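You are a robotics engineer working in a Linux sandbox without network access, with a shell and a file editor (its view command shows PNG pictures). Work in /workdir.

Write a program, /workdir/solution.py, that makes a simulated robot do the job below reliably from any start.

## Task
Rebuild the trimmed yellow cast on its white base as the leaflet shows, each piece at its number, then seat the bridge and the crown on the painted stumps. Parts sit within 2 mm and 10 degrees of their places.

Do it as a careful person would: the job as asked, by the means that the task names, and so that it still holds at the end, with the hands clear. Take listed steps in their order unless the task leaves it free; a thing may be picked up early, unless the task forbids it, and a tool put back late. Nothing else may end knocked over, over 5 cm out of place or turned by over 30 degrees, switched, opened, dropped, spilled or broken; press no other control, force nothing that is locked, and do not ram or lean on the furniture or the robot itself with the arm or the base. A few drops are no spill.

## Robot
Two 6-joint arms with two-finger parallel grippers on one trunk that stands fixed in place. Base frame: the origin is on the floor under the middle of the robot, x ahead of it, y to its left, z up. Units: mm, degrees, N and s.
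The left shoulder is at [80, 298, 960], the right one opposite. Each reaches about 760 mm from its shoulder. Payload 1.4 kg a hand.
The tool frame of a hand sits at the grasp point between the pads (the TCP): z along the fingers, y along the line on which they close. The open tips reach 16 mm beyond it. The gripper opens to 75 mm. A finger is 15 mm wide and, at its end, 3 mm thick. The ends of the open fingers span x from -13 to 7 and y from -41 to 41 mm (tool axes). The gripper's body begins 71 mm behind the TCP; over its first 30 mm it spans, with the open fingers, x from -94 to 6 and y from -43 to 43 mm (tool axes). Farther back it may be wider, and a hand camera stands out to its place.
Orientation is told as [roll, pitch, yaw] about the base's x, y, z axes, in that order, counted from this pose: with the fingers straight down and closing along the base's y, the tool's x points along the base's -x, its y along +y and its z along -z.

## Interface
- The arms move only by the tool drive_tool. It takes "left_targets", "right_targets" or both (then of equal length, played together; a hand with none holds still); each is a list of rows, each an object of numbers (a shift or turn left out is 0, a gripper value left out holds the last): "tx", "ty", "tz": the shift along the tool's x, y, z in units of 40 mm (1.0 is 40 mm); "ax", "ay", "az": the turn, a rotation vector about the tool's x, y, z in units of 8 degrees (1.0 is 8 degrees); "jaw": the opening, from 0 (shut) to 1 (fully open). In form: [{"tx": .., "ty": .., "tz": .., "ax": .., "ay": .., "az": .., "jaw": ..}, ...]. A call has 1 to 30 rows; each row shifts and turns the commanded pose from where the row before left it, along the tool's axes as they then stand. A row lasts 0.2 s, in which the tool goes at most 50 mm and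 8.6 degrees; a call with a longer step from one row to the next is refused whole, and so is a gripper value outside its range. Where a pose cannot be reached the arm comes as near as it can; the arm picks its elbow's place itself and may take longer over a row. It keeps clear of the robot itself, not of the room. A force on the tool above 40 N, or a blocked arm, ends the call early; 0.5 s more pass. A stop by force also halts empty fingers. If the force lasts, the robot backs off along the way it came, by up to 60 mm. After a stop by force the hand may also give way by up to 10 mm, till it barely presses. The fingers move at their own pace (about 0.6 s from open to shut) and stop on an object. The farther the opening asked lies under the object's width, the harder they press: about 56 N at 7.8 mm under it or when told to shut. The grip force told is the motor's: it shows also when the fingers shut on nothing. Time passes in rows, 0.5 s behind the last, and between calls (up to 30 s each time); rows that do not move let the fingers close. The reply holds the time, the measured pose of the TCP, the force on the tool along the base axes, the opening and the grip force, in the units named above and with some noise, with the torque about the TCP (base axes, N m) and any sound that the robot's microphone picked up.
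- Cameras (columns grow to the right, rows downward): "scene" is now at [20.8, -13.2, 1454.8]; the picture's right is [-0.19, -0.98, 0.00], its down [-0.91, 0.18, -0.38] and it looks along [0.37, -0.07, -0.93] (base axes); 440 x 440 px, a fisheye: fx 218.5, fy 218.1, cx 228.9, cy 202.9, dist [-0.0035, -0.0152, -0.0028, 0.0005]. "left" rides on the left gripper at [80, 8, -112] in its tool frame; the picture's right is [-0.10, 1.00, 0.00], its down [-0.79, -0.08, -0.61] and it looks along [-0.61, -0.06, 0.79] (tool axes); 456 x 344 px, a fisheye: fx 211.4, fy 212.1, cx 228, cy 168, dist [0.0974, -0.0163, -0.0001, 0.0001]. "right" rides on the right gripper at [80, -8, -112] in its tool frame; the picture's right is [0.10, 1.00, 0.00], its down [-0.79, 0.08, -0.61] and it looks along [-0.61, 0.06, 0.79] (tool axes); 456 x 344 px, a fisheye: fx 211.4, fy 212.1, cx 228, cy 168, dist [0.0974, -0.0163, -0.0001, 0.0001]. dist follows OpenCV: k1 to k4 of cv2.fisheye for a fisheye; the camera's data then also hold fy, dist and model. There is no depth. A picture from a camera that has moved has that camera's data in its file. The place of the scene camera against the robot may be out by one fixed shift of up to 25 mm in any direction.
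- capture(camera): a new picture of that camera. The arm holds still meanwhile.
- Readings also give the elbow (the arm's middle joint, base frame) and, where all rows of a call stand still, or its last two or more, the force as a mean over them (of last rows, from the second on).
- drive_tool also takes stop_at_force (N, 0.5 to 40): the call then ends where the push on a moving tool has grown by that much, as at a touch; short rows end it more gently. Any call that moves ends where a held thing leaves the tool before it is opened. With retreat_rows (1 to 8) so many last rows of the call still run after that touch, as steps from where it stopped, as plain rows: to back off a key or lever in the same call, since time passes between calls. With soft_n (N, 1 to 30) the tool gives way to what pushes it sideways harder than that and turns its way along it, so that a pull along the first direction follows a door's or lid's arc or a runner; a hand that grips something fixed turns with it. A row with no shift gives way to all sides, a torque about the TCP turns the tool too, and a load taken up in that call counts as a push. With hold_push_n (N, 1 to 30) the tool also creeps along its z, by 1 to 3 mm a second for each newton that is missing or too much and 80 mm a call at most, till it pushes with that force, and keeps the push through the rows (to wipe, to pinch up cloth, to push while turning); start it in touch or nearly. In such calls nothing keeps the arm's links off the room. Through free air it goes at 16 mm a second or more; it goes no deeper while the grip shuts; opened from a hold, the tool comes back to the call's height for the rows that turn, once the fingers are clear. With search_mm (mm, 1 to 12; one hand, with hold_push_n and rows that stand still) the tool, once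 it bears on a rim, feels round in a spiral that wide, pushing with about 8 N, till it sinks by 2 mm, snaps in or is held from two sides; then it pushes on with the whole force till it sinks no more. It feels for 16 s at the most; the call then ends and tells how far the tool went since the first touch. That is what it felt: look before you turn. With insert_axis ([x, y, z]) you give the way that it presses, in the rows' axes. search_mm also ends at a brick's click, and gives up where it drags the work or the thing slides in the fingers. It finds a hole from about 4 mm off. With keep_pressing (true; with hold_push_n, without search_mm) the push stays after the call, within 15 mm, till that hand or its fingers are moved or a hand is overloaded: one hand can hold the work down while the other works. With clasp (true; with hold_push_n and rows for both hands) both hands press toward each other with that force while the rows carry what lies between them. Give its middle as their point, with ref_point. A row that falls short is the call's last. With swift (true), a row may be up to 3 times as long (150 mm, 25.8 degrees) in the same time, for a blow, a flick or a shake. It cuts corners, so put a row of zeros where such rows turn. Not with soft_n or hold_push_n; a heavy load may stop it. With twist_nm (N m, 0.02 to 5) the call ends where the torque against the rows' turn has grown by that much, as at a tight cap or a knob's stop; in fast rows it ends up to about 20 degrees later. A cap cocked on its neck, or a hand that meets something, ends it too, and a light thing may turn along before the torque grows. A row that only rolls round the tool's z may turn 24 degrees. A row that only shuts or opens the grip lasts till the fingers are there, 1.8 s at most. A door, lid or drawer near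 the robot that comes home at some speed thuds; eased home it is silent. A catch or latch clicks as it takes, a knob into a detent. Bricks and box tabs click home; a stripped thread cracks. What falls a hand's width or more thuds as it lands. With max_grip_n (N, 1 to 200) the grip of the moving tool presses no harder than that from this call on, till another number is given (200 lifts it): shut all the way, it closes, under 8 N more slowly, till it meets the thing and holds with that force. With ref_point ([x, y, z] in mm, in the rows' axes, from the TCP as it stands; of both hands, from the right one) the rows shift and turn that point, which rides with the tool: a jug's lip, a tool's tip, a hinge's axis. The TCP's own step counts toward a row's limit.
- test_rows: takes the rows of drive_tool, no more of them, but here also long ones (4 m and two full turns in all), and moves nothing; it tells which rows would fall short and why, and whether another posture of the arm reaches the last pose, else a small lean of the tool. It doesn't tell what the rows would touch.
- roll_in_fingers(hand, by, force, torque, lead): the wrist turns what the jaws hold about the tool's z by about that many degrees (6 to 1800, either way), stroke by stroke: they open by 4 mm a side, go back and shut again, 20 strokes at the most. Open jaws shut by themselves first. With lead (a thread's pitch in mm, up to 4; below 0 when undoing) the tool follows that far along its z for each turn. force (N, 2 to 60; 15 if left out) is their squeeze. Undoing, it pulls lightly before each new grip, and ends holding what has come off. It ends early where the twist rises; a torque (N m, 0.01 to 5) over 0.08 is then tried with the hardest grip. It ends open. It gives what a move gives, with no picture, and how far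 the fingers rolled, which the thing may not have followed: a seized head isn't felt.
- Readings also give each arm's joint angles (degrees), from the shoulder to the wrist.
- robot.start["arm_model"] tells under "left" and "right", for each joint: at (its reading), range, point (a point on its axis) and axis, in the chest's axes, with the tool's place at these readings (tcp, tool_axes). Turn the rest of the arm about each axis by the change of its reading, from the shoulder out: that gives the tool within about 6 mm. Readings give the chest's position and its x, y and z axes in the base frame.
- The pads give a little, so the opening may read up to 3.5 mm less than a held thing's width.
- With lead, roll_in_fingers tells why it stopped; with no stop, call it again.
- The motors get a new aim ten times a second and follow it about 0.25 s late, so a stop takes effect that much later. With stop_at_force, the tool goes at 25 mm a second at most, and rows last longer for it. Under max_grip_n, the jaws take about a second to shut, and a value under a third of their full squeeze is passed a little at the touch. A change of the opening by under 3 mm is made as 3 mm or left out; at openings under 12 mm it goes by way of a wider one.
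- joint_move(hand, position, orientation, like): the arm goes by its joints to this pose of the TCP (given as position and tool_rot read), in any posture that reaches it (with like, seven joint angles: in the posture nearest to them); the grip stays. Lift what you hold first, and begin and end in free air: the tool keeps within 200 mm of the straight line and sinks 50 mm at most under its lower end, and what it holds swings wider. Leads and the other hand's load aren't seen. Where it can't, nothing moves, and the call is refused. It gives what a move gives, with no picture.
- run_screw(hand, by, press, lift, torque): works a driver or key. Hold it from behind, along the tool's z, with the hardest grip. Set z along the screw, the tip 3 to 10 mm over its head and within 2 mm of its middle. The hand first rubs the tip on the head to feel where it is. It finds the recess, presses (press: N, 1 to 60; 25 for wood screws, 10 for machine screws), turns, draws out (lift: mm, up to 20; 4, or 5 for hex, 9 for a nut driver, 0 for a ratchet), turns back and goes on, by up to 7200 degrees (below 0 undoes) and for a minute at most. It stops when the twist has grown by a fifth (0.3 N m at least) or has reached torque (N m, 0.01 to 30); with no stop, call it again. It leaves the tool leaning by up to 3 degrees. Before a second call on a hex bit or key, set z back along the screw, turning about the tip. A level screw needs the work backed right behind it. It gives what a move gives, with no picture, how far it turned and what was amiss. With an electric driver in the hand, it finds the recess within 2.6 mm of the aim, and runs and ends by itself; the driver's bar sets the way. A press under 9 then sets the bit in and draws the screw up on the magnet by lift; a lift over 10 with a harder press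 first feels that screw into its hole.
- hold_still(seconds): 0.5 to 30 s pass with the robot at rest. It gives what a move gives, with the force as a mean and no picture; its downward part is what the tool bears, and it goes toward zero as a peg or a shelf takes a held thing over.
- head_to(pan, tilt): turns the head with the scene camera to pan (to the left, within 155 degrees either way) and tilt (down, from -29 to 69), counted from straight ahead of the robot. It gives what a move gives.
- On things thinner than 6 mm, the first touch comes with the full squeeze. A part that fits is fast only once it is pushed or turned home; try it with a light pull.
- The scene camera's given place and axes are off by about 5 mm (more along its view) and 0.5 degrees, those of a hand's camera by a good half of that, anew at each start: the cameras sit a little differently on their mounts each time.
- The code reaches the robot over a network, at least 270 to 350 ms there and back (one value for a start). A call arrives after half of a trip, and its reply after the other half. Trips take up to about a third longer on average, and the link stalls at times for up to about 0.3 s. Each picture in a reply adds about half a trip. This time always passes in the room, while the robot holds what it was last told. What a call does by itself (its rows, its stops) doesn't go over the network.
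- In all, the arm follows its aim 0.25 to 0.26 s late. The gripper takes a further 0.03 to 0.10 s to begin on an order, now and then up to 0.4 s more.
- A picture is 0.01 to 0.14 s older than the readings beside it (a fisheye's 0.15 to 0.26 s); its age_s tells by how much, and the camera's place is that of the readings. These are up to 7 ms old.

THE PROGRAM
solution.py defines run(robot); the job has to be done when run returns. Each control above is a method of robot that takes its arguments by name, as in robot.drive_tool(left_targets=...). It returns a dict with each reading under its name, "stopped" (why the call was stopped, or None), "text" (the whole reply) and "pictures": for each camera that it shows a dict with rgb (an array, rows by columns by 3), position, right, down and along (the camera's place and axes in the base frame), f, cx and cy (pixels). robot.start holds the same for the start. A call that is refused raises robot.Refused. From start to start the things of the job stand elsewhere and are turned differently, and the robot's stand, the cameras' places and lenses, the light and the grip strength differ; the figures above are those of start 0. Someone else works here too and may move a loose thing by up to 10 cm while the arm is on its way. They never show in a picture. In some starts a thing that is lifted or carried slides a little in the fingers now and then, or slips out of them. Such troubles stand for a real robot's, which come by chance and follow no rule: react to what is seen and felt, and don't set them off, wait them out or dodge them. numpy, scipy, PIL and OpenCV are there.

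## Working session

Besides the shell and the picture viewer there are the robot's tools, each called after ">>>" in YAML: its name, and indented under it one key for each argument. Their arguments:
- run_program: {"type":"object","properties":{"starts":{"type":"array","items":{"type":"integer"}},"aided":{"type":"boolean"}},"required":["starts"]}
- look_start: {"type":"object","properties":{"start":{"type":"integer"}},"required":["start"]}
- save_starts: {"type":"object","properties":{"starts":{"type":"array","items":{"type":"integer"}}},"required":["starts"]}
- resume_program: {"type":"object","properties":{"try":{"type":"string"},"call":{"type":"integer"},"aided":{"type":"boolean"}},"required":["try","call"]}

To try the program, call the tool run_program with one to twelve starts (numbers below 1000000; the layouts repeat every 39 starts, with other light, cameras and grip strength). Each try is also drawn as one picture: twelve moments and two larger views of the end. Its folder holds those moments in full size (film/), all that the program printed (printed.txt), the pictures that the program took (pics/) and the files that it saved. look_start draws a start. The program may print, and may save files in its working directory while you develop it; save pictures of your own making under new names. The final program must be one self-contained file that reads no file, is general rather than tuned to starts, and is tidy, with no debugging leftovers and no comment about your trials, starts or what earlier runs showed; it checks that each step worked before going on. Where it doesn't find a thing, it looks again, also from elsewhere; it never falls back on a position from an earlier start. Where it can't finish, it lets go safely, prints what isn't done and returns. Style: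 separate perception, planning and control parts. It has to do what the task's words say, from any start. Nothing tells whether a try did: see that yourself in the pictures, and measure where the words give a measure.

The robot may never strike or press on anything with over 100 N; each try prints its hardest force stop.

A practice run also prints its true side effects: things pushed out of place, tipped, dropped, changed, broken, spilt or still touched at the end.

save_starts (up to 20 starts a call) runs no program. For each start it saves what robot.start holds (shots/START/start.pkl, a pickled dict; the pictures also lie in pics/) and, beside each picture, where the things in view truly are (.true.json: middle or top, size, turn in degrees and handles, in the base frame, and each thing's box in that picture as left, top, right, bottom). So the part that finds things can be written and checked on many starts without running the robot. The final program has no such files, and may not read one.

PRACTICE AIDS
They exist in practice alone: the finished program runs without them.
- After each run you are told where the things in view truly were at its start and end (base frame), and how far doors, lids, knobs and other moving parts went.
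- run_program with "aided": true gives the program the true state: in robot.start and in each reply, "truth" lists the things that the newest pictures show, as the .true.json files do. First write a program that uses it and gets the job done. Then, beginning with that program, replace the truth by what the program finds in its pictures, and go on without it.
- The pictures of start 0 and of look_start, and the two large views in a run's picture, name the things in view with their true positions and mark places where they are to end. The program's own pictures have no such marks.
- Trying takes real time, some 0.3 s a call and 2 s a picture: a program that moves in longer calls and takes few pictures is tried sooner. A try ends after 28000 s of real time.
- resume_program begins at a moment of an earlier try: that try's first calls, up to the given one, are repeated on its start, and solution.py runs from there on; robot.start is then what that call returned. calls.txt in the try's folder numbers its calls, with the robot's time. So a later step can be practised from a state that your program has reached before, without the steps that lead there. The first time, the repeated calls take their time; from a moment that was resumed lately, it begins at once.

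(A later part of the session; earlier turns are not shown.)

```bash
cd /workdir && cat src/70_job.py src/80_run.py
```

```text
# ======================================================================================
# Control: getting to know the bench.
# ======================================================================================

class Workplace:
    """The two arms and what is known of the bench. One arm works while the other is parked."""

    READY = np.array([0.0, -12, 112, 72, 90, 0])
    PARKED = np.array([0.0, -38, 91, 42, 90, 0])

    def __init__(self, robot):
        self.robot = robot
        self.arms = [Arm(robot, hand) for hand in ("left", "right")]
        self.room = Room()
        self.active = None

    def travel(self, arm, goal, load=None):
        if self.active not in (None, arm):
            self.park(self.active)
        self.active = arm
        opening = arm.jaw * FULL_OPENING if load is None else arm.opening
        waypoints = route(arm.calibration, self.room, arm.joints, goal, opening, load)
        if waypoints is None:
            legs = [route(arm.calibration, self.room, *ends, opening, load) for ends in ((arm.joints, self.READY), (self.READY, goal))]
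            note(kind='noway',state=pickle.dumps((arm.calibration,self.room,arm.joints,goal,opening,load))) if len([e for e in LOG if e['kind']=='noway'])<2 else 0; say('via ready') #DEV
            if any(leg is None for leg in legs):
                raise Trouble("no clear way for the %s arm" % arm.hand)
            waypoints = np.vstack(legs)
        arm.glide(waypoints, 42 if load is None else 24, rest=2)

    def park(self, arm):
        self.travel(arm, self.PARKED)
        self.active = None

    def view(self, arm, ignore=None, steadiness=(1e-3, 1e-3)):
        """Takes a picture with a hand's camera; the fingers and the loose parts, but for one, may hide things in it."""
        picture = arm.look()
        parts = [(part.shape, find.pose) for part, find in self.room.loose.items() if part is not ignore]
        return View(picture, picture.camera, [(fingers(arm.opening), arm.tool)] + parts, information(*steadiness))

    def with_cast(self, view):
        """That view, with the base and what sits on it as one more body that hides things."""
        return in_frame(view, np.eye(4), [(cast_shape(tuple(self.room.seated)), self.room.base)])

    def overview(self):
        """Parks the arms, and finds the base and the leaflet roughly with the head's camera."""
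        for arm in self.arms:
            arm.reset_command()
            arm.glide(self.PARKED)
        for pan, tilt in ((0, 58), (20, 50), (-20, 66)):
            self.robot.head_to(pan=pan, tilt=tilt)
            picture = Picture(self.robot.capture(camera="scene")["pictures"]["scene"])
            centre = find_white_disc(picture, (500, 0), (300, 400))
            if centre is not None:
                self.room.base = shift(*centre[:2], BENCH + BASE_HEIGHT)
                self.room.leaflet = find_leaflet([picture], centre, 300, (-90, 90))
            if self.room.leaflet is not None:
                return
        raise Trouble("the base or the leaflet is not to be seen")

    def calibrate(self):
        """Shows each arm the base, and its own fingers, until their places are known."""
        sightings, pictures = [], []
        for arm in self.arms:
            tried, own, gains = [], [], []
            for _ in range(14):
                seen = sum(s.calibration is arm.calibration for s in sightings)
                arm.jaw = 0.0 if seen > 1 and arm.calibration.fingers else 1.0
                tried.append(calibration_posture(arm.calibration, self.room, arm.jaw * FULL_OPENING, tried, seen > 1))
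                self.travel(arm, tried[-1])
                own.append(arm.look())
                if arm.jaw:
                    sight_fingers(arm.calibration, own)
                own[-1].camera = arm.calibration.camera(arm.joints)
                view = View(own[-1], own[-1].camera, [(fingers(arm.opening), arm.tool)])
                fit = find_base(view, self.room.base[:3, 3], 25 if seen else 60)
                if fit is None:
                    continue
                gains.append(white_gains(view.picture, fit.pose))
                sightings.append(Sighting(arm.calibration, view, fit))
                base, misfit = calibrate(sightings)
                self.room.leaflet = shift(*(base - self.room.base)[:3, 3]) @ self.room.leaflet
                self.room.base = base
                if sum(s.calibration is arm.calibration for s, m in zip(sightings, misfit) if m < 9) >= 7:
                    break
            else:
                raise Trouble("the %s camera does not see the base well" % arm.hand)
            arm.calibration.white = np.median(gains, 0)
            pictures += [(arm, picture.balanced(arm.calibration.white)) for picture in own]
            for owner, picture in pictures:
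                picture.camera = owner.calibration.camera(picture.joints)
            leaflet = find_leaflet([p for _, p in pictures], self.room.leaflet[:3, 3], 60, heading(self.room.leaflet) + np.array([-8, 8]))
            if leaflet is not None:
                self.room.leaflet, self.room.leaflet_doubt = leaflet, 8.0 if arm is self.arms[-1] else 15.0
        for _, picture in pictures:
            self.room.survey.add(picture)

    def survey(self, turned=0.0):
        """Looks over the bench in front of the leaflet with both hands' cameras."""
        middle = apply(inverse(self.room.leaflet), self.room.base[:3, 3])[0]
        targets = [apply(self.room.leaflet, (middle + x, y, 0)) for x, y in ((-170, -260), (-170, -90), (0, -90), (0, -270), (190, -260), (190, -90))]
        for arm in sorted(self.arms, key=lambda arm: arm is not self.active):
            arm.jaw = 0.0
            for target in targets:
                outward = unit((target - arm.kinematics.root) * [1, 1, 0])
                side = unit(apply(turn("z", turned), -0.45 * outward) + [0, 0, 1])
                joints, _ = posture_toward(arm.calibration, self.room, target, (200, 240, 290), lambda sides: -sides @ side, 25)
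                if joints is not None:
                    self.travel(arm, joints)
                    self.room.survey.add(arm.look())

    def close_view(self, point, cost):
        """A near view of a point from the side that costs least, or None; cost rates unit vectors toward the camera."""
        options = [(arm, *posture_toward(arm.calibration, self.room, point, (100, 120, 145, 180), cost, 14)) for arm in self.arms]
        arm, joints, _ = min(options, key=lambda option: option[2] + 0.12 * (option[0] is not self.active))
        if joints is None:
            return None
        arm.jaw = 0.0
        self.travel(arm, joints)
        return self.view(arm, None, (2.5, 1.0))

    def recognise(self, parts, views, point):
        """The likely finds at a point, on whatever may bear a part there; parts known elsewhere are less likely."""
        survey, racks = self.room.survey, self.room.survey.racks()
        on_rack, near_rack = racks[cell_of(point)], cv2.dilate(np.uint8(racks), disc(5))[cell_of(point)]
        bearers = [(True, BENCH + RACK_TOP), (False, BENCH), (False, BENCH + RACK_TOP)] if near_rack else [(False, BENCH)]
        if near_rack and not on_rack:
            bearers[:2] = bearers[1::-1]
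        if point[2] > self.room.base[2, 3]:
            bearers = [(False, self.room.base[2, 3])]
        finds = []
        for racked, floor in bearers:
            along = survey.rack_heading(point) if racked else None
            yaws = range(0, 360, 12) if along is None else (along, along + 180)
            finds += [replace(find, score=find.score - 0.1 * (find.part in self.room.loose))
                      for find in identify(parts, views, point, racked, floor, yaws)
                      if find.part is not CROWN or along is None or find.pose[:2, 0] @ turn("z", along)[:2, 0] > 0]
            if max((find.score for find in finds), default=0) > 1.0:
                break
        return sorted(finds, key=lambda find: -find.score)

    def examine(self, parts, point, least=SURE):
        """Looks at a spot from several sides, until it is plain which of the parts lies there and how.

        A view that belies a good find is set aside once, since something may have been in its way.
        """
        views, sides, finds = [], [], []
        while len(sides) < 4:
            face = finds[0].pose[:3, 1] if finds and parts[0].material == "yellow" else None
            if face is not None and max(abs(face @ side) for side in sides) > 0.55:
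                face = None
            view = self.close_view(point, lambda d: np.abs(d[..., 2] - 0.65) + sum(np.maximum(d @ side - 0.4, 0) for side in sides)
                                   + (0 if face is None else 3 * np.maximum(0.7 - np.abs(d @ face), 0)))
            if view is None:
                break
            self.room.survey.add(view.picture)
            sides.append(unit(view.camera[:3, 3] - point))
            newer = self.recognise(parts, views + [self.with_cast(view)], point)
            note(kind='examine',views=[(np.uint8(np.clip(v.picture.rgb,0,255)),v.camera,v.picture.opening,v.others[0][1]) for v in [view]],point=point,racked=bool(newer) and newer[0].racked,finds=[(f.part.name,f.pose,f.score) for f in newer],count=len(views),parts=[p.name for p in parts]) #DEV
            if not newer or newer[0].score < least - (0.15 if views else 0.35):
                if finds and finds[0].score > SURE and len(sides) == len(views) + 1:
                    continue
                return None
            views.append(self.with_cast(view))
            finds, point = newer, newer[0].middle
            rivals = [find.score for find in finds if find.part is not finds[0].part or separation(find.pose, finds[0].pose)[1] > 40]
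            if len(views) > 1 and (parts[0].material != "yellow" or finds[0].score - max(rivals, default=0) > 0.08):
                break
        return replace(finds[0], sure=finds[0].score > SURE) if finds and finds[0].score > least else None

    def survey_around(self, point, radius):
        """Looks at the bench around a point from several sides, in place of what was known of it."""
        pictures = []
        for arm in sorted(self.arms, key=lambda arm: arm is not self.active):
            arm.jaw = 0.0
            for _ in range(3):
                sides = [unit(picture.camera[:3, 3] - point) for picture in pictures]
                joints, _ = posture_toward(arm.calibration, self.room, point, (190, 230, 270), lambda d: (
                    2 * np.abs(d[..., 2] - 0.85) + sum(6 * np.maximum(d @ side - 0.75, 0) for side in sides)), 30)
                if joints is not None and len(pictures) < 5:
                    self.travel(arm, joints)
                    pictures.append(arm.look())
        self.room.survey.forget(point, radius)
        for picture in pictures:
            self.room.survey.add(picture)

    def find_parts(self, middle=np.zeros(3), radius=np.inf, apart=14, least=SURE):
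        """Within a radius: keeps the finds that the survey bears out, and examines the spots apart from them for missing parts."""
        def explains(find, material, spot, margin=14):
            reach = np.linalg.norm(apply(find.pose, find.part.hull)[:, :2] - spot[:2], axis=1).min()
            return reach < (margin if material == find.part.material else 1.4 * margin * (material == "porcelain"))

        def within(point, border):
            return np.linalg.norm((point - middle)[:2]) < radius - border

        room = self.room
        spots = [(material, spot) for material in ("yellow", "porcelain") for spot in room.survey.spots(material)
                 if within(spot, 0) and room.from_rim(spot) > -8 and room.from_leaflet(spot) + room.leaflet_doubt > 8]
        note(kind='spots',spots=list(spots)) #DEV
        for part, find in list(room.loose.items()):
            if within(find.middle, 15) and not any(explains(find, *spot) for spot in spots if spot[0] == part.material):
                room.lose(part, find.middle)
        settled = list(room.seated)
        while spots:
            missing = [part for part in PARTS if part not in room.loose and part not in room.seated]
            spots = [spot for spot in spots if not any(explains(find, *spot, apart) for find in room.loose.values())
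                     and any(part.material == spot[0] for part in missing)]
            room.map_heights([spot for _, spot in spots])
            if spots:
                material, spot = spots.pop(0)
                parts = [part for part in PARTS if part.material == material and part not in settled]
                find = self.examine(parts if least == SURE else [part for part in parts if part in missing], spot, least)
                earlier = find and room.loose.get(find.part)
                if earlier and np.linalg.norm(earlier.middle - find.middle) > 20:
                    settled.append(find.part)
                    spots.append((material, earlier.middle))
                if find and (not earlier or find.part in settled):
                    room.loose[find.part] = find
        room.map_heights()

    def find_cast(self):
        """Finds the base anew, near where it was."""
        room = self.room
        for half, distances in ((40, (150, 190)), (130, (230, 280)), (130, (190, 240))):
            for arm in sorted(self.arms, key=lambda arm: arm is not self.active):
                joints, _ = posture_toward(arm.calibration, room, room.base[:3, 3], distances, lambda sides: -sides[..., 2], 35)
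                if joints is not None:
                    self.travel(arm, joints)
                    view = self.view(arm)
                    fit = track_base(view, room.base, room.seated)
                    fit = fit if fit.support > 0.7 else find_base(view, room.base[:3, 3], half, room.seated)
                    if fit is not None:
                        room.base = shift(*fit.pose[:2, 3], BENCH + BASE_HEIGHT) @ turn("z", heading(fit.pose))
                        return
        raise Trouble("the base is not to be seen")

    def look_around(self, point):
        """Renews what is known of the bench and of the parts around a point."""
        point = np.r_[point[:2], BENCH]
        self.survey_around(point, 135)
        self.find_parts(point, 135)

    def search_base(self, part):
        """Looks for a piece that has come to lie on the base."""
        view = self.close_view(self.room.base[:3, 3], lambda d: -3 * d[..., 2]) if part in PIECES else None
        if view is not None:
            fit = follow_base(view, self.room.base, self.room.seated, 3.5)
            for spot in strays(view, fit.pose if fit.support > 0.3 else self.room.base, self.room.seated):
                find = None if part in self.room.loose else self.examine([part], spot)
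                if find:
                    self.room.loose[part] = find
            self.room.map_heights()

    def survey_anew(self, turns):
        say('survey anew') #DEV
        self.room.survey = Survey()
        self.find_cast()
        for turned in turns:
            self.survey(turned)
        self.find_parts()

    def seek(self, part):
        """Looks for a part near where it last was, close by the others, and all over the bench from other sides."""
        last = self.room.last_seen.pop(part, None)
        steps = [] if last is None else [lambda: self.look_around(last)]
        steps.insert(0 if last is not None and self.room.from_rim(last) < 0 else 1, lambda: self.search_base(part))
        steps.append(lambda: self.find_parts(apart=6))
        for turns in ((40, -40), (0, 80, -80)):
            steps += [functools.partial(self.survey_anew, turns), lambda: self.find_parts(apart=4, least=0.68)]
        for step in steps:
            step()
            if part in self.room.loose:
                return self.room.loose[part]
        raise Hopeless("the %s is not to be found" % part.name)


# ======================================================================================
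# The job.
# ======================================================================================

class Job(Handler):
    def recover(self, trouble):
        """Draws the working hand clear after a step that went wrong, with its part if it still has it."""
        print("Trouble:", trouble)
        say(); budget() #DEV
        arm, hold = self.active, self.hold
        if arm is not None:
            arm.reset_command()
            if hold is not None and arm.opening < hold.opening - 3.5:
                self.hold = None
                self.room.lose(hold.part, arm.tool[:3, 3])
            if self.hold is None and 3 < arm.opening < 45 and arm.jaw == 0:
                arm.set_fingers(arm.opening + 1.7, 4)
                arm.set_fingers(arm.opening + RELEASE_PLAY)
            lowest = apply(arm.tool, PAD_CORNERS if self.hold is None else hold.load)[:, 2].min()
            over_cast = self.room.from_rim(arm.tool[:3, 3]) < 25
            floor, self.cast_in_doubt = BENCH + (BASE_HEIGHT + 33 if over_cast else 48), self.cast_in_doubt or over_cast
            if lowest < floor - 3:
                arm.rise(floor - lowest)
        if isinstance(trouble, BaseMoved):
            self.find_cast()
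            self.room.map_heights()

    def persist(self, step, rounds, failure):
        """Takes a step until it works, drawing clear after each trouble."""
        trouble = None
        for _ in range(rounds):
            try:
                if trouble is not None:
                    self.recover(trouble)
                return step(trouble)
            except Hopeless:
                raise
            except (Trouble, self.robot.Refused) as error:
                trouble = error
        raise Hopeless("%s (%s)" % (failure, trouble))

    def get_ready(self):
        """Finds the base and the leaflet, calibrates the arms and finds the parts."""
        def find_base_and_arms(_):
            if self.active is not None:
                self.park(self.active)
            self.overview()
            self.calibrate()

        def find_parts(_):
            self.survey()
            self.find_parts()

        self.persist(find_base_and_arms, 4, "the base is not found")
        self.persist(find_parts, 3, "the bench cannot be surveyed")

    def planner(self, part, shunned=(), give=0.0):
        return Planner(part, self.room, [arm.calibration for arm in self.arms], shunned, give)

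    def place(self, part):
        """Takes a part to its seat, changing the grip on the way or beginning again as often as need be.

        It is left for later if one of the parts before it turns out to be missing.
        """
        shunned, give, released = [], 0.0, False

        def attempt(trouble):
            nonlocal give, released
            if isinstance(trouble, NoGrip):
                give = min(give + 0.7, 2.8)
                if self.hold is None and part in self.room.loose:
                    self.look_around(self.room.loose[part].middle)
            stuck = isinstance(trouble, Stuck)
            for _ in range(7):
                if released:
                    self.check_seat(part)
                    released = False
                    if part not in self.room.seated:
                        raise Trouble("the %s does not sit right" % part.name)
                elif self.cast_in_doubt and self.hold is None:
                    self.review()
                if self.hold is None and self.missing()[:1] != [part]:
                    return
                find = None if self.hold else self.room.loose.get(part) or self.seek(part)
                planner = self.planner(part, shunned, give)
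                if find:
                    index, grip = planner.first_grip(find)
                    shunned.append((index, grip.poses))
                    self.pick(find, self.arms[index], grip)
                hold = self.hold
                stage = planner.destination(self.arms.index(hold.arm), hold.square_pose, hold.opening + 1, hold.arm.tool[:3, 3],
                                            hold.grip.rough or (stuck and not find), hold.find.pose[2, :3] if hold.grip.rough else None)
                if stage is None:
                    self.insert()
                    released = True
                else:
                    self.put_down(stage)
            raise Trouble("no grip on the %s has led to its seat" % part.name)

        self.persist(attempt, 14, "the %s is not seated" % part.name)

    def missing(self):
        return [part for part in PARTS if part not in self.room.seated]

    def review(self, _=None):
        """Looks over the cast from up to three sides, and checks anew the parts that are in doubt."""
        room = self.room
        for group in ((PIECES[1], PIECES[0], PIECES[2], BRIDGE), (PIECES[3], PIECES[4]), (PIECES[5], PIECES[6], CROWN)):
            parts = set_in_order(set(group) & set(room.seated))
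            view = self.side_view(group[0]) if parts else None
            for part in parts:
                offset, score = fit_seated([view], room.base, part, room.seated)
                say('review', part.name[:5], fmt(to_twist(offset))[2], round(score, 2)) if not sits_right(offset, score) else 0 #DEV
                if not sits_right(offset, score):
                    self.check_seat(part)
        self.cast_in_doubt = False

    def assemble(self):
        """Seats the parts in their order, and looks over the cast when its pieces are in and when all is."""
        for _ in range(3 * len(PARTS)):
            part = self.missing()[0]
            self.place(part)
            checkpoint(str(PARTS.index(part) + 1), self) if part in self.room.seated else 0 #DEV
            if not self.missing() or (part in PIECES and self.missing()[0] not in PIECES):
                self.persist(self.review, 3, "the cast cannot be looked over")
            if not self.missing():
                return
        raise Hopeless("the parts do not stay in place")

    def leave(self, _=None):
        """Puts down what is still held, and parks the arm."""
        if self.hold is not None:
            hold, planner = self.hold, self.planner(self.hold.part, give=2.8)
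            self.put_down(planner.resting_place(self.arms.index(hold.arm), hold.square_pose, hold.opening + 1))
        if self.active is not None:
            self.park(self.active)


def run(robot):
    job = Job(robot)
    try:
        job.get_ready()
        job.assemble()
    except Hopeless as trouble:
        print("Given up:", trouble)
    try:
        job.persist(job.leave, 3, "the arm cannot be parked")
    except Hopeless as trouble:
        print("Given up:", trouble)
    missing = [part.name for part in job.missing()]
    print("Not in place: " + ", ".join(missing) if missing else "The cast is rebuilt, with the bridge and the crown on it.")
```

```bash
cd /workdir && cat src/60_arm.py src/50_room.py src/55_routes.py
```

```text
# ======================================================================================
# Control: one arm.
# ======================================================================================

class Arm:
    """Moves an arm along paths of joints, making up for their softness, friction and play."""

    STIFFNESS = np.array([80, 80, 80, 10, 10, 10.0])
    LAG = np.array([0.30, 0.72, 0.62, 0.55, 0.42, 0.40])
    SAG = np.array([0.0, 0.12, 0.08, -0.03, 0.0, 0.0])
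    PLAY = np.array([0.24, 0.0, 0.0, 0.0, 0.05, 0.04])
    LEAST_STEP = np.array([0.18, 0.35, 0.40, 0.40, 0.32, 0.22])
    SCATTER = np.array([0.16, 0.17, 0.22, 0.17, 0.14, 0.12])

    def __init__(self, robot, hand):
        self.robot, self.hand = robot, hand
        self.calibration = Calibration(hand)
        self.kinematics = self.calibration.kinematics
        self.jaw = 1.0
        self.joints = None
        self.discords = []
        self._read(robot.start)
        self.command = self.kinematics.forward(self.motors)

    def _read(self, reply, passed=()):
        """Takes the motors' angles; the joints trail them through their play."""
        axes = Rotation.from_euler("xyz", reply[self.hand + "_tool_rot"], degrees=True).as_matrix()
        self.motors = self.kinematics.solve(make_pose(axes @ FINGERS_DOWN[:3, :3], reply[self.hand + "_position"]))
        joints = self.motors if self.joints is None else self.joints
        for command in passed:
            joints = np.clip(joints, command - self.LAG - self.PLAY, command + self.LAG + self.PLAY)
        self.joints = np.clip(joints, self.motors - self.PLAY, self.motors + self.PLAY)
        self.opening = reply[self.hand + "_width"]
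        self.reply = reply

    @property
    def tool(self):
        return self.calibration.tool(self.joints)

    @property
    def relaxed(self):
        """The command under which no joint is pulled from where it is."""
        return self.motors - self.SAG

    def reset_command(self):
        """Makes the commanded pose known again, by commanding the pose that is read."""
        command = self.kinematics.forward(self.relaxed)
        angles = Rotation.from_matrix(command[:3, :3] @ FINGERS_DOWN[:3, :3]).as_euler("xyz", degrees=True)
        try:
            self._read(self.robot.joint_move(hand=self.hand, position=command[:3, 3].tolist(), orientation=angles.tolist()))
        except self.robot.Refused:
            say('REFUSED', self.motors.round()) #DEV
            if np.abs(self.kinematics.solve(self.command) - self.motors).max() < 2:
                return
        self.command = command

    def look(self):
        """Takes a picture. Its camera's place, less its steady offset from the readings, tells where the arm has settled."""
        picture = Picture(self.robot.capture(camera=self.hand)["pictures"][self.hand], self.calibration.white)
        tool = picture.camera @ inverse(self.calibration.nominal_mount)
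        self.discords.append((self.kinematics.forward(self.motors) - tool)[:3, 3])
        motors = self.kinematics.solve(shift(*np.median(self.discords[-15:], 0)) @ tool)
        self.motors, self.joints = motors, np.clip(self.joints, motors - self.PLAY, motors + self.PLAY)
        picture.joints, picture.opening = self.joints, self.opening
        picture.camera = self.calibration.camera(self.joints)
        return picture

    def send(self, commands, **options):
        """Plays commanded joints, a row each, or more where the step is too long."""
        poses = [self.command]
        for pose in self.kinematics.forward(self.kinematics.limited(np.asarray(commands), 3)):
            count = int(np.max(np.divide(separation(poses[-1], pose), (48, 8.2)))) + 1
            poses += [between(poses[-1], pose, (k + 1) / count) for k in range(count)]
        for first in range(0, len(poses) - 1, 30):
            batch, rows = poses[first:first + 31], []
            for last, pose in zip(batch, batch[1:]):
                twist = to_twist(inverse(last) @ pose)
                steps = np.r_[twist[:3] / 40, np.degrees(twist[3:]) / 8].tolist()
                rows.append(dict(zip(("tx", "ty", "tz", "ax", "ay", "az"), steps), jaw=self.jaw))
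            was = self.motors #DEV
            reply = self.robot.drive_tool(**{self.hand + "_targets": rows}, **options)
            self._read(reply, () if reply["stopped"] else self.kinematics.solve(np.array(batch)))
            self.command = batch[-1]
            note(kind='send', hand=self.hand, by=sys._getframe(1).f_code.co_name, was=was, now=self.motors, commands=self.kinematics.solve(np.array(batch))) #DEV
            if 'short' in reply['text']: say('SHORT', reply['text'][reply['text'].index('short')-60:][:160]) #DEV
            if reply["stopped"]:
                self.reset_command()
                raise Trouble("the %s arm was stopped: %s" % (self.hand, reply["stopped"]))

    def led(self, path):
        """The commands that draw the joints along a path, and the one that lets them rest at its end."""
        steps = np.diff(np.vstack([self.joints, path]), axis=0)
        share = np.abs(steps).max(1, keepdims=True) / (np.abs(steps).max(1).sum() + 1e-9)
        ways = np.tanh((steps / (share + 1e-9) / 0.2) ** 3)
        ends = path[-1] + self.PLAY * ways[-1] + (self.motors - self.joints) * (1 - np.abs(ways[-1]))
        return list(path + (self.LAG + self.PLAY) * ways + (self.motors - self.joints) * (1 - np.abs(ways)) - self.SAG), ends - self.SAG

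    def paced(self, waypoints, speed):
        """Rows along straight stretches of joints, starting and ending gently; speed is in mm a row."""
        corners = np.vstack([self.joints, waypoints])
        fine = np.vstack([np.linspace(a, b, 12, endpoint=False) for a, b in zip(corners, corners[1:])] + [corners[-1:]])
        poses = self.kinematics.forward(fine)
        moves = np.linalg.norm(np.diff(poses[:, :3, 3], axis=0), axis=1)
        turns = Rotation.from_matrix(poses[1:, :3, :3] @ poses[:-1, :3, :3].transpose(0, 2, 1)).magnitude()
        way = np.r_[0, np.cumsum(np.maximum(moves / speed, np.degrees(turns) / min(7.0, speed / 3)) + 1e-9)]
        count = int(np.ceil(way[-1])) + 2
        pace = np.minimum(1, np.minimum(np.arange(1, count + 1), np.arange(count, 0, -1)) / 3)
        marks = np.cumsum(pace) / pace.sum() * way[-1]
        return np.array([np.interp(marks, way, column) for column in fine.T]).T

    def glide(self, waypoints, speed=38, rest=1):
        if np.abs(self.kinematics.solve(self.command) - self.motors).max() > 7:
            self.reset_command()
        commands, end = self.led(self.paced(np.atleast_2d(waypoints), speed))
        self.send(commands + commands[-1:] + [end] * rest)

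    def line_to(self, pose):
        return self.calibration.joints_for(np.array([between(self.tool, pose, f) for f in np.linspace(0, 1, 7)[1:]]))

    def slide(self, pose, speed=8):
        """Moves the tool straight to a pose, as far as the joints allow."""
        self.glide(self.kinematics.limited(self.line_to(pose)), speed)

    def rise(self, height, speed=7):
        self.slide(shift(0, 0, height) @ self.tool, speed)

    def relax(self):
        self.send([self.relaxed])

    def lower(self, pose):
        """Lowers the tool gently to about a pose, until it bears on something. Returns whether it does."""
        self.slide(shift(0, 0, -2) @ pose, 4)
        while self.tool[2, 3] > pose[2, 3] - 12:
            height = self.tool[2, 3]
            self.slide(make_pose(pose[:3, :3], (*pose[:2, 3], height - 5)), 4)
            note(kind='lower',z=height-pose[2,3],moved=height-self.tool[2,3]) #DEV
            if height - self.tool[2, 3] < 1.8:
                return True
        return False

    def set_fingers(self, opening, rows=3, **options):
        self.jaw = float(np.clip(opening / FULL_OPENING, 0, 1))
        self.send([self.kinematics.solve(self.command)] * rows, **options)

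    def jacobian(self, point):
        return self.kinematics.jacobian(self.joints + self.calibration.offsets(self.joints), point)

    def load(self, force, point):
        """What to add to a command so that a point of the tool pushes down with a force (N)."""
        return np.degrees(np.degrees(self.jacobian(point)[2]) / 1000 * -force / self.STIFFNESS)

    def miss(self, pose, point):
        """The shift (mm) and the turn (degrees) that a point of the tool lacks to be at a pose."""
        change = change_between(self.tool @ shift(*point), pose @ shift(*point))
        return np.r_[change[:3], np.degrees(change[3:])]

    def small_step(self, change, point, weights, moving=(0, 0, 0, 0, 0, 0)):
        """The joints' step that best gives a point of the tool a small shift (mm) and turn (degrees).

        A joint either sticks or slips by some tenths of a degree, so only those move that help,
        besides those that are moving anyway. The first joint has too much play to be of use.
        """
        jacobian, wanted = np.asarray(weights)[:, None] * self.jacobian(point), np.asarray(weights) * change
        best = (np.inf, np.zeros(6))
        for chosen in itertools.product((False,), *[(False, True)] * 5):
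            chosen = np.logical_or(chosen, moving)
            columns, step = jacobian[:, chosen], np.zeros(6)
            step[chosen] = np.linalg.solve(columns.T @ columns + 0.05 * np.eye(chosen.sum()), columns.T @ wanted)
            doubt = np.hypot(0.7 * self.SCATTER, np.maximum(self.LEAST_STEP - np.abs(step), 0)) * (chosen & ~np.array(moving, bool))
            spread = jacobian * doubt * np.array([1, 1, 0 if any(moving) else 1, 1, 1, 1])[:, None]
            cost = ((wanted - jacobian @ step) ** 2).sum() + (spread ** 2).sum()
            if cost < best[0]:
                best = (cost, step)
        return best[1]

    def stepped(self, step):
        """The commands that draw the joints by a small step, and that let them rest there."""
        way = np.sign(step)
        rest = np.where(way == 0, self.motors, self.joints + step + self.PLAY * way) - self.SAG
        return rest + self.LAG * way, rest

    def nudge(self, change, point, weights):
        """One small step toward a shift and a turn of a point of the tool."""
        drawn, rest = self.stepped(self.small_step(change, point, weights))
        self.send([(self.relaxed + drawn) / 2] + [drawn] * 3 + [rest])

    def peck(self, change, point, bearing):
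        """Moves a point of the tool over a surface and sets it down with a light push; the shoulder does the lifting."""
        shoulder = np.eye(6)[1]
        step = self.small_step(change, point, (1, 1, 3, 0.25, 0.25, 0.25), shoulder)
        up = shoulder / self.jacobian(point)[2, 1]
        lead = np.sign(up) * self.LAG
        drawn, rest = self.stepped(step * (1 - shoulder))
        landing = rest + step * shoulder - lead
        rows = [self.relaxed + 2 * up + lead] * 2 if bearing else []
        high = step * shoulder + 2 * up + lead if bearing else 0
        self.send(rows + [drawn + high] * 2 + [rest + high] + [landing - 1.5 * up] * 2
                  + [landing + self.load(force, point) for force in (1.5, 3, 3, 3)])

    def press(self, force, point, shake=1.0):
        """Pushes down at a point of the tool, and shakes the wrist a little so that nothing jams."""
        pushing = self.relaxed + self.load(force, point)
        sways = [(0, 0, 0, *shake * size * np.array([np.cos(a), np.sin(a), np.cos(2 * a)]))
                 for a, size in zip(np.arange(8) * np.pi / 2, (1, 1, 1, 1, 0.7, 0.7, 0.4, 0.4))]
        self.send([(self.relaxed + pushing) / 2, pushing] + [pushing + sway for sway in sways] + [pushing])


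# ======================================================================================
# Planning: what stands in the way.
# ======================================================================================

def box_surface(low, high, spacing):
    """Points all over the faces of a box."""
    axes = [np.linspace(a, b, max(2, int(np.ceil((b - a) / spacing)) + 1)) for a, b in zip(low, high)]
    points = np.array(list(itertools.product(*axes)))
    return points[(np.isclose(points, low) | np.isclose(points, high)).any(1)]


HAND_BODY = np.vstack([box_surface((-94, -45, -88), (6, 45, -71), 18), box_surface((-94, -60, -130), (6, 60, -101), 30),
                       box_surface((-84, -40, -270), (-4, 40, -160), 45),
                       box_surface((62, -24, -132), (100, 24, -94), 16), box_surface((20, -12, -150), (50, 12, -125), 30)])
HAND_CORNERS = HAND_BODY[ConvexHull(HAND_BODY).vertices]


def finger_points(opening):
    """Points on the fingers, close together near the tips."""
    z = np.array([16, 13, 10, 6, 1, -5, -12, -21, -32, -45, -58.0])
    cuts = np.array(FINGER_CUTS)[::-1]
    back, inner, outer = (np.interp(z, cuts[:, 0], cuts[:, k]) for k in (1, 2, 3))
    x = np.linspace(back, FINGER_FRONT + 0.5, 6)
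    return np.vstack([np.stack(np.broadcast_arrays(x, side * (opening / 2 + y), z), -1).reshape(-1, 3)
                      for side in (-1, 1) for y in (inner, outer)])


def carried(poses, points):
    """Points of the tool at each of a stack of tool poses."""
    return points @ np.swapaxes(poses[..., :3, :3], -1, -2) + poses[..., None, :3, 3]


class Room:
    """The bench, the leaflet with the wall behind it, the base, the parts, the other clutter and the robot's trunk."""

    def __init__(self):
        self.leaflet, self.leaflet_doubt = None, 40.0
        self.base = None
        self.loose, self.last_seen = {}, {}
        self.seated = []
        self.survey = Survey()
        self.heights = self.wide_heights = np.full(GRID.shape[:2], CLUTTER)
        self.open_bench = np.zeros(GRID.shape[:2], bool)

    def lose(self, part, point):
        """Notes that a part is no longer known to lie anywhere, and where it last was."""
        self.loose.pop(part, None)
        self.last_seen[part] = point

    def map_heights(self, unknown=()):
        """Takes over the survey's heights, less the known parts; the unknown spots count as tall."""
        heights, racks = self.survey.heights(), self.survey.racks()
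        self.open_bench = self.survey.bench()
        for find in self.loose.values():
            outline = cv2.convexHull(np.c_[cell_of(apply(find.pose, find.part.hull))][:, ::-1].astype(np.int32))
            under = cv2.dilate(cv2.fillConvexPoly(np.zeros(heights.shape, np.uint8), outline, 1), disc(2)) > 0
            self.survey.cleared[under] = np.where(racks[under] | find.racked, RACK_TOP, 0)
        heights = np.minimum(heights, self.survey.cleared)
        self.open_bench |= self.survey.cleared == 0
        for spot in unknown:
            under = np.linalg.norm(GRID[..., :2] - spot[:2], axis=2) < 20
            heights[under] = np.maximum(heights[under], 36)
            self.open_bench &= ~under
        heights[self.from_rim(GRID) < 4] = 0
        heights[self.from_leaflet(GRID + [0, 0, 10]) + self.leaflet_doubt < 3] = 0
        heights = ndimage.grey_opening(np.float32(heights), 2)
        self.heights, self.wide_heights = cv2.dilate(heights, disc(1)), cv2.dilate(heights, disc(5))

    def bodies(self, ignore=None):
        """The shapes and poses of the parts, but for one."""
        return ([(find.part.shape, find.pose) for find in self.loose.values() if find.part is not ignore]
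                + [(part.shape, self.base @ part.seat) for part in self.seated if part is not ignore])

    def from_leaflet(self, points):
        x, y, z = np.moveaxis(apply(inverse(self.leaflet), points), -1, 0)
        slope = np.radians(LEAFLET_LEAN)
        face = (z - 7.5) * np.sin(slope) - y * np.cos(slope)
        board = np.maximum.reduce([np.abs(x) - LEAFLET_WIDTH / 2, face, -y - 3, z - 7.5 - LEAFLET_LENGTH * np.cos(slope)])
        return np.minimum(board, LEAFLET_DEPTH - 20 - y) - self.leaflet_doubt

    def from_rim(self, points):
        """How far points are outside the base, as seen from above."""
        return np.linalg.norm(points[..., :2] - self.base[:2, 3], axis=-1) - 51

    def from_base(self, points):
        """The base's table overhangs its foot."""
        outside, z = self.from_rim(points), points[..., 2] - self.base[2, 3]
        return np.maximum(z, np.minimum(outside + 7, np.maximum(outside, -20 - z)))

    @staticmethod
    def from_trunk(points):
        return np.maximum(points[..., 0] - 165, points[..., 2] - 920)

    def distances(self, points, ignore=None, wide=False):
        """About how far each point is from everything but the ignored part."""
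        heights = self.wide_heights if wide else self.heights
        distance = np.minimum.reduce([points[..., 2] - BENCH - heights[cell_of(points)],
                                      self.from_leaflet(points), self.from_base(points), self.from_trunk(points)])
        low = points[..., 2] < BENCH + BASE_HEIGHT + 45
        points, nearest = points[low], distance[low]
        for shape, pose in self.bodies(ignore):
            near = ((points - pose[:3, 3]) ** 2).sum(-1) < 48 ** 2
            if near.any():
                nearest[near] = np.minimum(nearest[near], shape.distance(apply(inverse(pose), points[near])))
        distance[low] = nearest
        return distance

    def hidden(self, point, eyes, ignore=None, near=16):
        """How deep things may reach into the lines of sight from some eyes to a point, but for those near it."""
        points = point + np.multiply.outer(np.arange(near, 100, 6.0), unit(eyes - point))
        return np.clip(-self.distances(points, ignore).min(0), 0, 15)

    def clearance(self, poses, opening, ignore=None, load=None):
        """For tool poses: the room left to the hand's body, and to its fingers and their load."""
        fingers = finger_points(opening) if load is None else np.vstack([finger_points(opening), load])
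        return [self.distances(carried(poses, points), ignore, wide).min(-1) for points, wide in ((HAND_BODY, True), (fingers, False))]


# ======================================================================================
# Planning: routes, and places to look from.
# ======================================================================================

def upright_tool(yaw, pitch, roll=0.0):
    """A stack of tool poses at the origin, turned from fingers-down by angles in degrees."""
    yaw, pitch, roll = np.radians(np.broadcast_arrays(yaw, pitch, roll))
    poses = np.tile(np.eye(4), yaw.shape + (1, 1))
    poses[..., :3, :3] = rotations(2, yaw) @ rotations(1, pitch) @ rotations(0, roll) @ FINGERS_DOWN[:3, :3]
    return poses


def viewpoints(calibration, room, target, distances, aims, opening, slack=20.0):
    """The reachable, clear tool poses that show the target at those distances and aims.

    An aim is the angle from the tool's z toward the fingers, as seen from the camera.
    Returns their joints, and the cameras' places.
    """
    outward = np.degrees(np.arctan2(*(target - calibration.kinematics.root)[1::-1]))
    yaw, pitch, roll, distance, aim = (a.ravel() for a in np.meshgrid(
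        outward + np.arange(-110, 111, 20), np.arange(-66, 13, 11), (-22, 0, 22), distances, np.radians(aims)))
    poses = upright_tool(yaw, pitch, roll)
    in_tool = calibration.mount[:3, 3] + distance[:, None] * np.c_[-np.sin(aim), 0 * aim, np.cos(aim)]
    poses[:, :3, 3] = target - np.einsum("nij,nj->ni", poses[:, :3, :3], in_tool)
    joints = calibration.joints_for(poses)
    keep = (calibration.kinematics.margin(joints) > 5) & (poses[:, 2, 3] > BENCH + 54)
    poses, joints = poses[keep], joints[keep]
    keep = np.minimum(*room.clearance(poses, opening)) > slack
    return joints[keep], (poses[keep] @ calibration.mount)[:, :3, 3]


def posture_toward(calibration, room, target, distances, cost, slack):
    """The posture that shows a target from near by and from the side that costs least, or None, and its cost."""
    joints, cameras = viewpoints(calibration, room, target, distances, (5, 14), 0, slack)
    if not len(joints):
        return None, np.inf
    costs = (cost(unit(cameras - target)) + np.linalg.norm(cameras - target, axis=1) / 250
             + np.abs(joints[:, 4:] - [90, 0]).sum(1) / 1200 + 0.15 * room.hidden(target, cameras, near=34))
    return joints[costs.argmin()], costs.min()


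def calibration_posture(calibration, room, opening, tried, near):
    """A posture that shows the base: from afar a plain one, from near the one that is most unlike the others."""
    target = room.base[:3, 3]
    for distances in ((115, 150), (150, 190), (190, 240))[0 if near else 1:]:
        joints, cameras = viewpoints(calibration, room, target, distances, (10, 16), opening, 15 if near else 35)
        steep = unit(cameras - target)[:, 2]
        joints, steep = joints[steep > 0.6], steep[steep > 0.6]
        if len(joints) > 20:
            break
    if not len(joints):
        raise Trouble("an arm cannot look at the base")
    weights = [2, 1, 1, 1.5, 1.5, 1]
    unlike = np.min([np.linalg.norm((joints - other) * weights, axis=1) for other in tried or [0]], 0)
    plain = 100 * steep - np.abs(joints[:, 4:] - [90, 0]).sum(1)
    return joints[np.argmax(unlike if near else np.minimum(unlike, 40) * 3 + plain)]


def route(calibration, room, start, goal, opening, load=None):
    """Waypoints of joints from start to goal that keep clear of the room, or None."""
    ends = calibration.tool(np.array([start, goal]))
    needed = np.minimum(15.0, np.minimum(*room.clearance(ends, opening, load=load)) - 1.5)
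    lifts = [(0, 0), (22, 0), (45, 0), (80, 20), (130, 60), (60, 80), (190, 120)]

    def lowest(poses):
        return carried(poses, finger_points(opening) if load is None else load)[..., 2].min(-1)

    def raised(pose, rise, back):
        away = -room.leaflet[:3, 1] * back + [0, 0, rise]
        for drawn_in in (0, 25, 50, 90):
            joints = calibration.joints_for(shift(*(away - drawn_in * unit((pose[:3, 3] - calibration.kinematics.root) * [1, 1, 0]))) @ pose)
            if calibration.kinematics.margin(joints) > 0:
                break
        return joints

    def stretch(a, b, straight):
        joints = np.linspace(a, b, int(np.abs(b - a).max() / 2.5) + 2)
        if straight:
            poses = calibration.tool(joints)
            poses[:, :3, 3] = np.linspace(poses[0, :3, 3], poses[-1, :3, 3], len(poses))
            joints = calibration.joints_for(poses)
        return joints[1:]

    for widening, (first, last) in itertools.product((0.15, 0.02), sorted(itertools.product(lifts, lifts), key=np.sum)):
        up, over = raised(ends[0], *first), raised(ends[1], *last)
        for straight in (True, False) if load is not None else (False, True):
            path = np.vstack([stretch(start, up, False), stretch(up, over, straight), stretch(over, goal, False)])
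            if calibration.kinematics.margin(path).min() < min(0, calibration.kinematics.margin(np.array([start, goal])).min()) - 1:
                continue
            poses = calibration.tool(path)
            from_ends = np.linalg.norm(poses[:, None, :3, 3] - ends[:, :3, 3], axis=2)
            aside = np.linalg.norm(poses[:, None, :2, 3] - ends[:, :2, 3], axis=2)
            if (lowest(poses) < np.minimum((lowest(ends) - 2 + 0.3 * aside).min(1), BENCH + 44)).any():
                continue
            if (np.minimum(*room.clearance(poses, opening, load=load)) > np.minimum(needed + widening * from_ends, 20).min(1)).all():
                return path
    return None
```

```bash
cd /workdir && sed -n 1,140p src/30_tracking.py; cat dev/harness.py dev/exp_run.py dev/t_porc.py dev/env.py | cut -c1-220
```

```text
# ======================================================================================
# Perception: pictures, and the fit of a known shape to their edges.
# ======================================================================================

# Middle and spread of log(red / green) and log(blue / green), for each kind of surface.
CHROMA = {
    "yellow": ((0.11, -0.74), (0.15, 0.30)),
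    "white": ((0.01, -0.02), (0.09, 0.11)),
    "porcelain": ((0.05, -0.10), (0.10, 0.15)),
    "bench": ((-0.20, -0.10), (0.10, 0.11)),
    "wood": ((0.21, -0.25), (0.09, 0.11)),
    "red": ((1.00, -0.20), (0.55, 0.30)),
    "green": ((-0.80, -0.50), (0.42, 0.28)),
    "blue": ((-0.50, 0.55), (0.35, 0.35)),
}


def likeness(rgb, material):
    """How far colours look like that surface, from 0 to 1; strong light bleaches the yellow."""
    middle, spread = CHROMA[material]
    rgb = np.maximum(rgb, 0) + 4
    red, blue = (np.log(rgb[..., channel] / rgb[..., 1]) - due for channel, due in zip((0, 2), middle))
    if material == "yellow":
        bleached = np.clip((rgb[..., 1] - 195) / 35, 0, 1)
        blue = np.minimum(blue, 0) + np.maximum(blue - 0.3 * bleached, 0) * (1 + 0.5 * bleached)
    off = (red / spread[0]) ** 2 + (blue / spread[1]) ** 2
    darkest = 20 if np.hypot(*middle) < 0.5 else 8
    return np.clip((rgb.max(-1) - darkest) / 16, 0, 1) / (1 + (off / 1.2) ** 2)


class Picture:
    """A fisheye picture and the pose of its camera."""

    def __init__(self, data, white=(1, 1, 1)):
        self.rgb = np.asarray(data["rgb"], np.float32) / np.float32(white)
        self.focal = np.array([data["f"], data["fy"]])
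        self.centre = np.array([data["cx"], data["cy"]])
        self.distortion = list(data["dist"])[::-1] + [1.0]
        axes = np.array([data["right"], data["down"], data["along"]]).T
        self.camera = make_pose(Rotation.from_matrix(axes).as_matrix(), data["position"])
        self.bright = max(np.percentile(self.rgb[::4, ::4].max(-1), 90), 140)
        self.joints = None
        self.opening = None
        self._maps = {}

    def balanced(self, white):
        self.rgb, self._maps = self.rgb / np.float32(white), {}
        return self

    def pixels(self, points):
        """Where points of the camera's frame show."""
        across = np.hypot(points[..., 0], points[..., 1]) + 1e-9
        angle = np.minimum(np.arctan2(across, points[..., 2]), 1.7)
        scale = angle * np.polyval(self.distortion, angle ** 2) / across
        return points[..., :2] * scale[..., None] * self.focal + self.centre

    def rays(self, pixels):
        """The unit rays through pixels, in the camera's frame."""
        plane = (np.asarray(pixels, float) - self.centre) / self.focal
        radius = angle = np.hypot(plane[..., 0], plane[..., 1]) + 1e-9
        for _ in range(6):
            angle = radius / np.polyval(self.distortion, angle ** 2)
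        return np.concatenate([plane * (np.sin(angle) / radius)[..., None], np.cos(angle)[..., None]], -1)

    def project(self, points):
        return self.pixels(apply(inverse(self.camera), points))

    def on_level(self, pixels, height):
        """Where the rays through pixels meet a level plane."""
        rays = self.rays(pixels) @ self.camera[:3, :3].T
        return self.camera[:3, 3] + rays * (height - self.camera[2, 3]) / np.minimum(rays[..., 2:], -1e-6)

    def covers(self, pixels, border=3):
        size = np.array(self.rgb.shape[1::-1])
        return (((pixels >= border) & (pixels <= size - 1 - border)).all(-1)
                & (np.linalg.norm(pixels - self.centre, axis=-1) < 228 - border))

    def sample(self, pixels, image=None, interpolation=cv2.INTER_LINEAR):
        image = self.rgb if image is None else image
        grid = np.asarray(pixels, np.float32).reshape(-1, pixels.shape[-2], 2)
        values = cv2.remap(image, grid, None, interpolation)
        return values.reshape(pixels.shape[:-1] + image.shape[2:])

    def map_of(self, material):
        if material not in self._maps:
            self._maps[material] = likeness(cv2.GaussianBlur(self.rgb, (0, 0), 0.6), material).astype(np.float32)
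        return self._maps[material]


def nudged(pose, change):
    """The pose shifted, and turned about its own origin, along the axes of its parent frame."""
    return make_pose(from_twist(change)[:3, :3] @ pose[:3, :3], pose[:3, 3] + change[:3])


def change_between(a, b):
    return np.r_[b[:3, 3] - a[:3, 3], Rotation.from_matrix(b[:3, :3] @ a[:3, :3].T).as_rotvec()]


def information(shifts, turns):
    """The information matrix of independent spreads in mm and in degrees."""
    return np.diag(np.r_[np.broadcast_to(shifts, 3), np.radians(np.broadcast_to(turns, 3))] ** -2.0)


@dataclass
class View:
    """A picture, with its camera and the bodies that may hide things, in the frame of a fit."""
    picture: Picture
    camera: np.ndarray
    others: list = field(default_factory=list)
    steadiness: np.ndarray = field(default_factory=lambda: information(1e-3, 1e-3))
    shaded: bool = False

    def gloom(self, rgb):
        """How far colours are too dark to tell anything, if the thing sought is in the hand's shade."""
        return np.clip(4 - 12 * rgb.max(-1) / self.picture.bright, 0, 1) * self.shaded

    def meets(self, bodies, pixels):
        """The distance to the first of the bodies along each pixel's ray, its material and part."""
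        rays = self.picture.rays(pixels) @ self.camera[:3, :3].T
        nearest = np.full(len(rays), np.inf)
        material, part = np.full(len(rays), "", "U8"), np.full(len(rays), -1)
        for index, (shape, pose) in enumerate(bodies):
            distance, which = shape.cast(apply(inverse(pose), self.camera[:3, 3]), rays @ pose[:3, :3])
            nearer = distance < nearest
            nearest[nearer] = distance[nearer]
            material[nearer] = np.array(shape.materials)[which[nearer]]
            part[nearer] = which[nearer] if index == 0 else -1
        return nearest, material, part


class Edges:
    """The edges that a view shows within some pixels of those of a shape at a guessed pose."""

    STEP, PEAKS, NOISE, CLUTTER = 0.5, 3, 0.3, 0.06

    def __init__(self, view, shape, pose, reach):
        self.view, self.shape = view, shape
        self._choose(pose)


import pickle, sys, types, base64, zlib, time, traceback
np.set_printoptions(suppress=True, precision=2, linewidth=200)
PROXY=None; LOG=[]
def get_proxy(): return PROXY
class Proxy:
    def __init__(self, robot):
        global PROXY
        self.r=robot; self.n=0; self.start=robot.start; self.Refused=robot.Refused; PROXY=self; self.last=robot.start
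        m=types.ModuleType(__name__); m.__dict__.update(globals()); sys.modules[__name__]=m
    def __reduce__(self): return (get_proxy,())
    def __getattr__(self,name):
        if name.startswith('__'): raise AttributeError(name)
        def call(**k):
            self.n+=1; self.last=getattr(self.r,name)(**k); return self.last
        return call
def checkpoint(name,*state):
    pickle.dump((PROXY.n,pickle.dumps(state)),open('ck_%s.pkl'%name,'wb')); say('CK',name)
def restore():
    n,s=pickle.loads(zlib.decompress(base64.b64decode(CK))); PROXY.n=n; return pickle.loads(s)
def note(**k): LOG.append(dict(k,call=PROXY.n))
def save_log(): pickle.dump(LOG,open('log.pkl','wb'))
def snap(arm,**k):
    p=arm.look(); note(kind='pic',hand=arm.hand,camera=p.camera,joints=p.joints,tool=arm.tool,opening=arm.opening,**k); return p
def _by_name(name): return [p for p in PARTS if p.name==name][0]
Part.__reduce__=lambda self:(_by_name,(self.name,))

def fmt(c): return (np.asarray(c)*[1,1,1,57.3,57.3,57.3]).round(1)
def say(*a): open('say.txt','a').write(' '.join([str(PROXY.n)]+[re.sub(r' +',' ',str(x)).replace('[ ','[').replace(' ]',']') for x in a])+'\n')
import re
def shot(arm,view,what,parts,**k):
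    p=view.picture; note(kind='shot',what=what,hand=arm.hand,rgb=cv2.imencode('.png',np.uint8(np.clip(p.rgb,0,255)))[1],camera=view.camera,opening=arm.opening,tool=arm.tool,joints=arm.joints,parts=parts,focal=p.focal,cen
TROUBLES=[]
def budget():
    TROUBLES.append(1)
    if len(TROUBLES)>=LIMIT: raise RuntimeError('too many troubles')
LIMIT=9
def run(robot):
    robot=Proxy(robot); t0=time.process_time()
    try:
        if CK:
            w,=restore(); w.cast_in_doubt=getattr(w,'cast_in_doubt',False)
        else:
            w=Job(robot); w.get_ready(); checkpoint('0',w)
            say([(p.name[:3],round(float(f.score),1),round(lean(f.pose)),'R'*int(f.racked)) for p,f in w.room.loose.items() if f.score<1.05 or lean(f.pose)>1], len(w.room.loose))
        w.assemble()
        w.leave(); print('DONE')
    except Exception: print(traceback.format_exc()[-400:])
    finally: save_log(); say('cpu',round(time.process_time()-t0),'t',robot.last.get('time'))
exec(open('/workdir/dev/sv.py').read().split("if sys.argv")[0])
for d in sorted(glob.glob('runs/04[01]_start*')):
    E=[e for e in shots(d,what=['sight']) if e['parts'][0][0].material=='porcelain' and e['guess'].racked]
    for P in (BRIDGE,CROWN):
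        F=[e for e in E if e['parts'][0][0] is P]
        if not F: continue
        e=F[0]; v=logview(e); pic=v.picture; T=e['parts'][0][1]
        pts=apply(T,P.shape.points[P.shape.points[:,2]>3]); c=apply(T,P.middle); px=pic.project(c+0.6*(pts-c))[None]
        col=np.log(pic.sample(px)[0]+1); ch=lambda col:np.median(np.c_[col[:,0]-col[:,1],col[:,2]-col[:,1]],0).round(2)
        wp=pic.project(apply(shift(*c[:2],BENCH+RACK_TOP),np.c_[ring(16),np.zeros(16)]))[None]; wc=np.log(pic.sample(wp)[0]+1)
        print(d[5:],P.name[:3],'sc',np.round([f['score'] for f in F[:4]],2),'porc',ch(col),int(np.exp(np.median(col[:,1]))),'maps',[round(float(pic.sample(px,pic.map_of(m)).mean()),2) for m in('porcelain','wood')],'wood'
import glob,pickle,json,sys,time
for _f in sorted(glob.glob('/workdir/src/*.py')): exec(compile(open(_f).read(),_f,'exec'))
np.set_printoptions(suppress=True,precision=2,linewidth=200)
def loadpic(f,white=(1,1,1)):
    d=json.load(open(f[:-4]+'.json')); d['rgb']=cv2.imread(f)[...,::-1]
    return Picture(d,white)
def things(s):
    th={}
    for c in ['scene','left','right']:
        for t in json.load(open(f'/workdir/shots/{s}/pics/000_{c}.true.json'))['things']: th[t['name']]=t
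    return th
def draw(view,bodies,size=360,half=None,rot=True,text='',ticks=True,centre=None):
    pic=view.picture
    uv=pic.pixels(apply(inverse(view.camera)@bodies[0][1],bodies[0][0].corners))
    c=(uv.min(0)+uv.max(0))/2 if centre is None else np.array(centre,float); half=half or max(14,np.ptp(uv,axis=0).max()*0.62); k=size/2/half; sg=-1 if rot else 1
    g=(np.arange(size)-size/2+.5)/k*sg
    im=pic.sample(np.stack(np.meshgrid(g+c[0],g+c[1]),-1),interpolation=cv2.INTER_CUBIC)
    im=np.clip(im*235/max(1,np.percentile(im,99.5)),0,255).astype(np.uint8)[...,::-1].copy()
    to=lambda p:tuple(np.int32(((p-c)*k*sg+size/2-.5)*16))
    for sh,T in bodies:
        e=Edges(view,sh,T,2)
        if not len(e.index): continue
        gap,sure,tot=e.misses(T,0.8)
        for p,n,gp,t,f in zip(e.pixels,e.normal,gap,tot,e.faint):
            col=(255,0,255) if t<0.2 else (255,200,0) if f else (0,0,255)
            cv2.circle(im,to(p),14,col,-1,cv2.LINE_AA,4)
            if t>0.2 and ticks: cv2.line(im,to(p),to(p+n*gp*3),(0,255,0),1,cv2.LINE_AA,4)
    cv2.putText(im,text,(3,13),0,.42,(0,255,255),1,cv2.LINE_AA)
    return im
def sheet(ims,cols,out='/workdir/dev/a.png'):
    ims=list(ims)
    while len(ims)%cols: ims.append(np.zeros_like(ims[0]))
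    cv2.imwrite(out,np.vstack([np.hstack(ims[i:i+cols]) for i in range(0,len(ims),cols)]))
sys.modules['<run_path>']=sys.modules['__main__']
def get_proxy(): return None
def loadck(f): return pickle.loads(pickle.load(open(f,'rb'))[1])
def loadlog(d):
    L=pickle.load(open(d+'/log.pkl','rb'))
    for e in L:
        if e.get('kind')=='pic':
            fs=sorted(glob.glob(d+'/pics/*_%s.png'%e['hand'])); e['dir']=d
    return L
def logpic(e):
    d=json.load(open('/workdir/shots/0/pics/000_left.json')); d['rgb']=e['rgb']; p=Picture(d); p.camera=e['camera']; p.joints=e['joints']; p.opening=e['opening']; return p
def whole(p,scale=1):
    return cv2.resize(np.uint8(np.clip(p.rgb,0,255))[::-1,::-1,::-1],None,fx=scale,fy=scale,interpolation=cv2.INTER_AREA)

def note(**k): pass
def _by_name(name): return [p for p in PARTS if p.name==name][0]
def say(*a): pass
def shot(*a,**k): pass
def fmt(c): return (np.asarray(c)*[1,1,1,57.3,57.3,57.3]).round(1)
def budget(): pass
```

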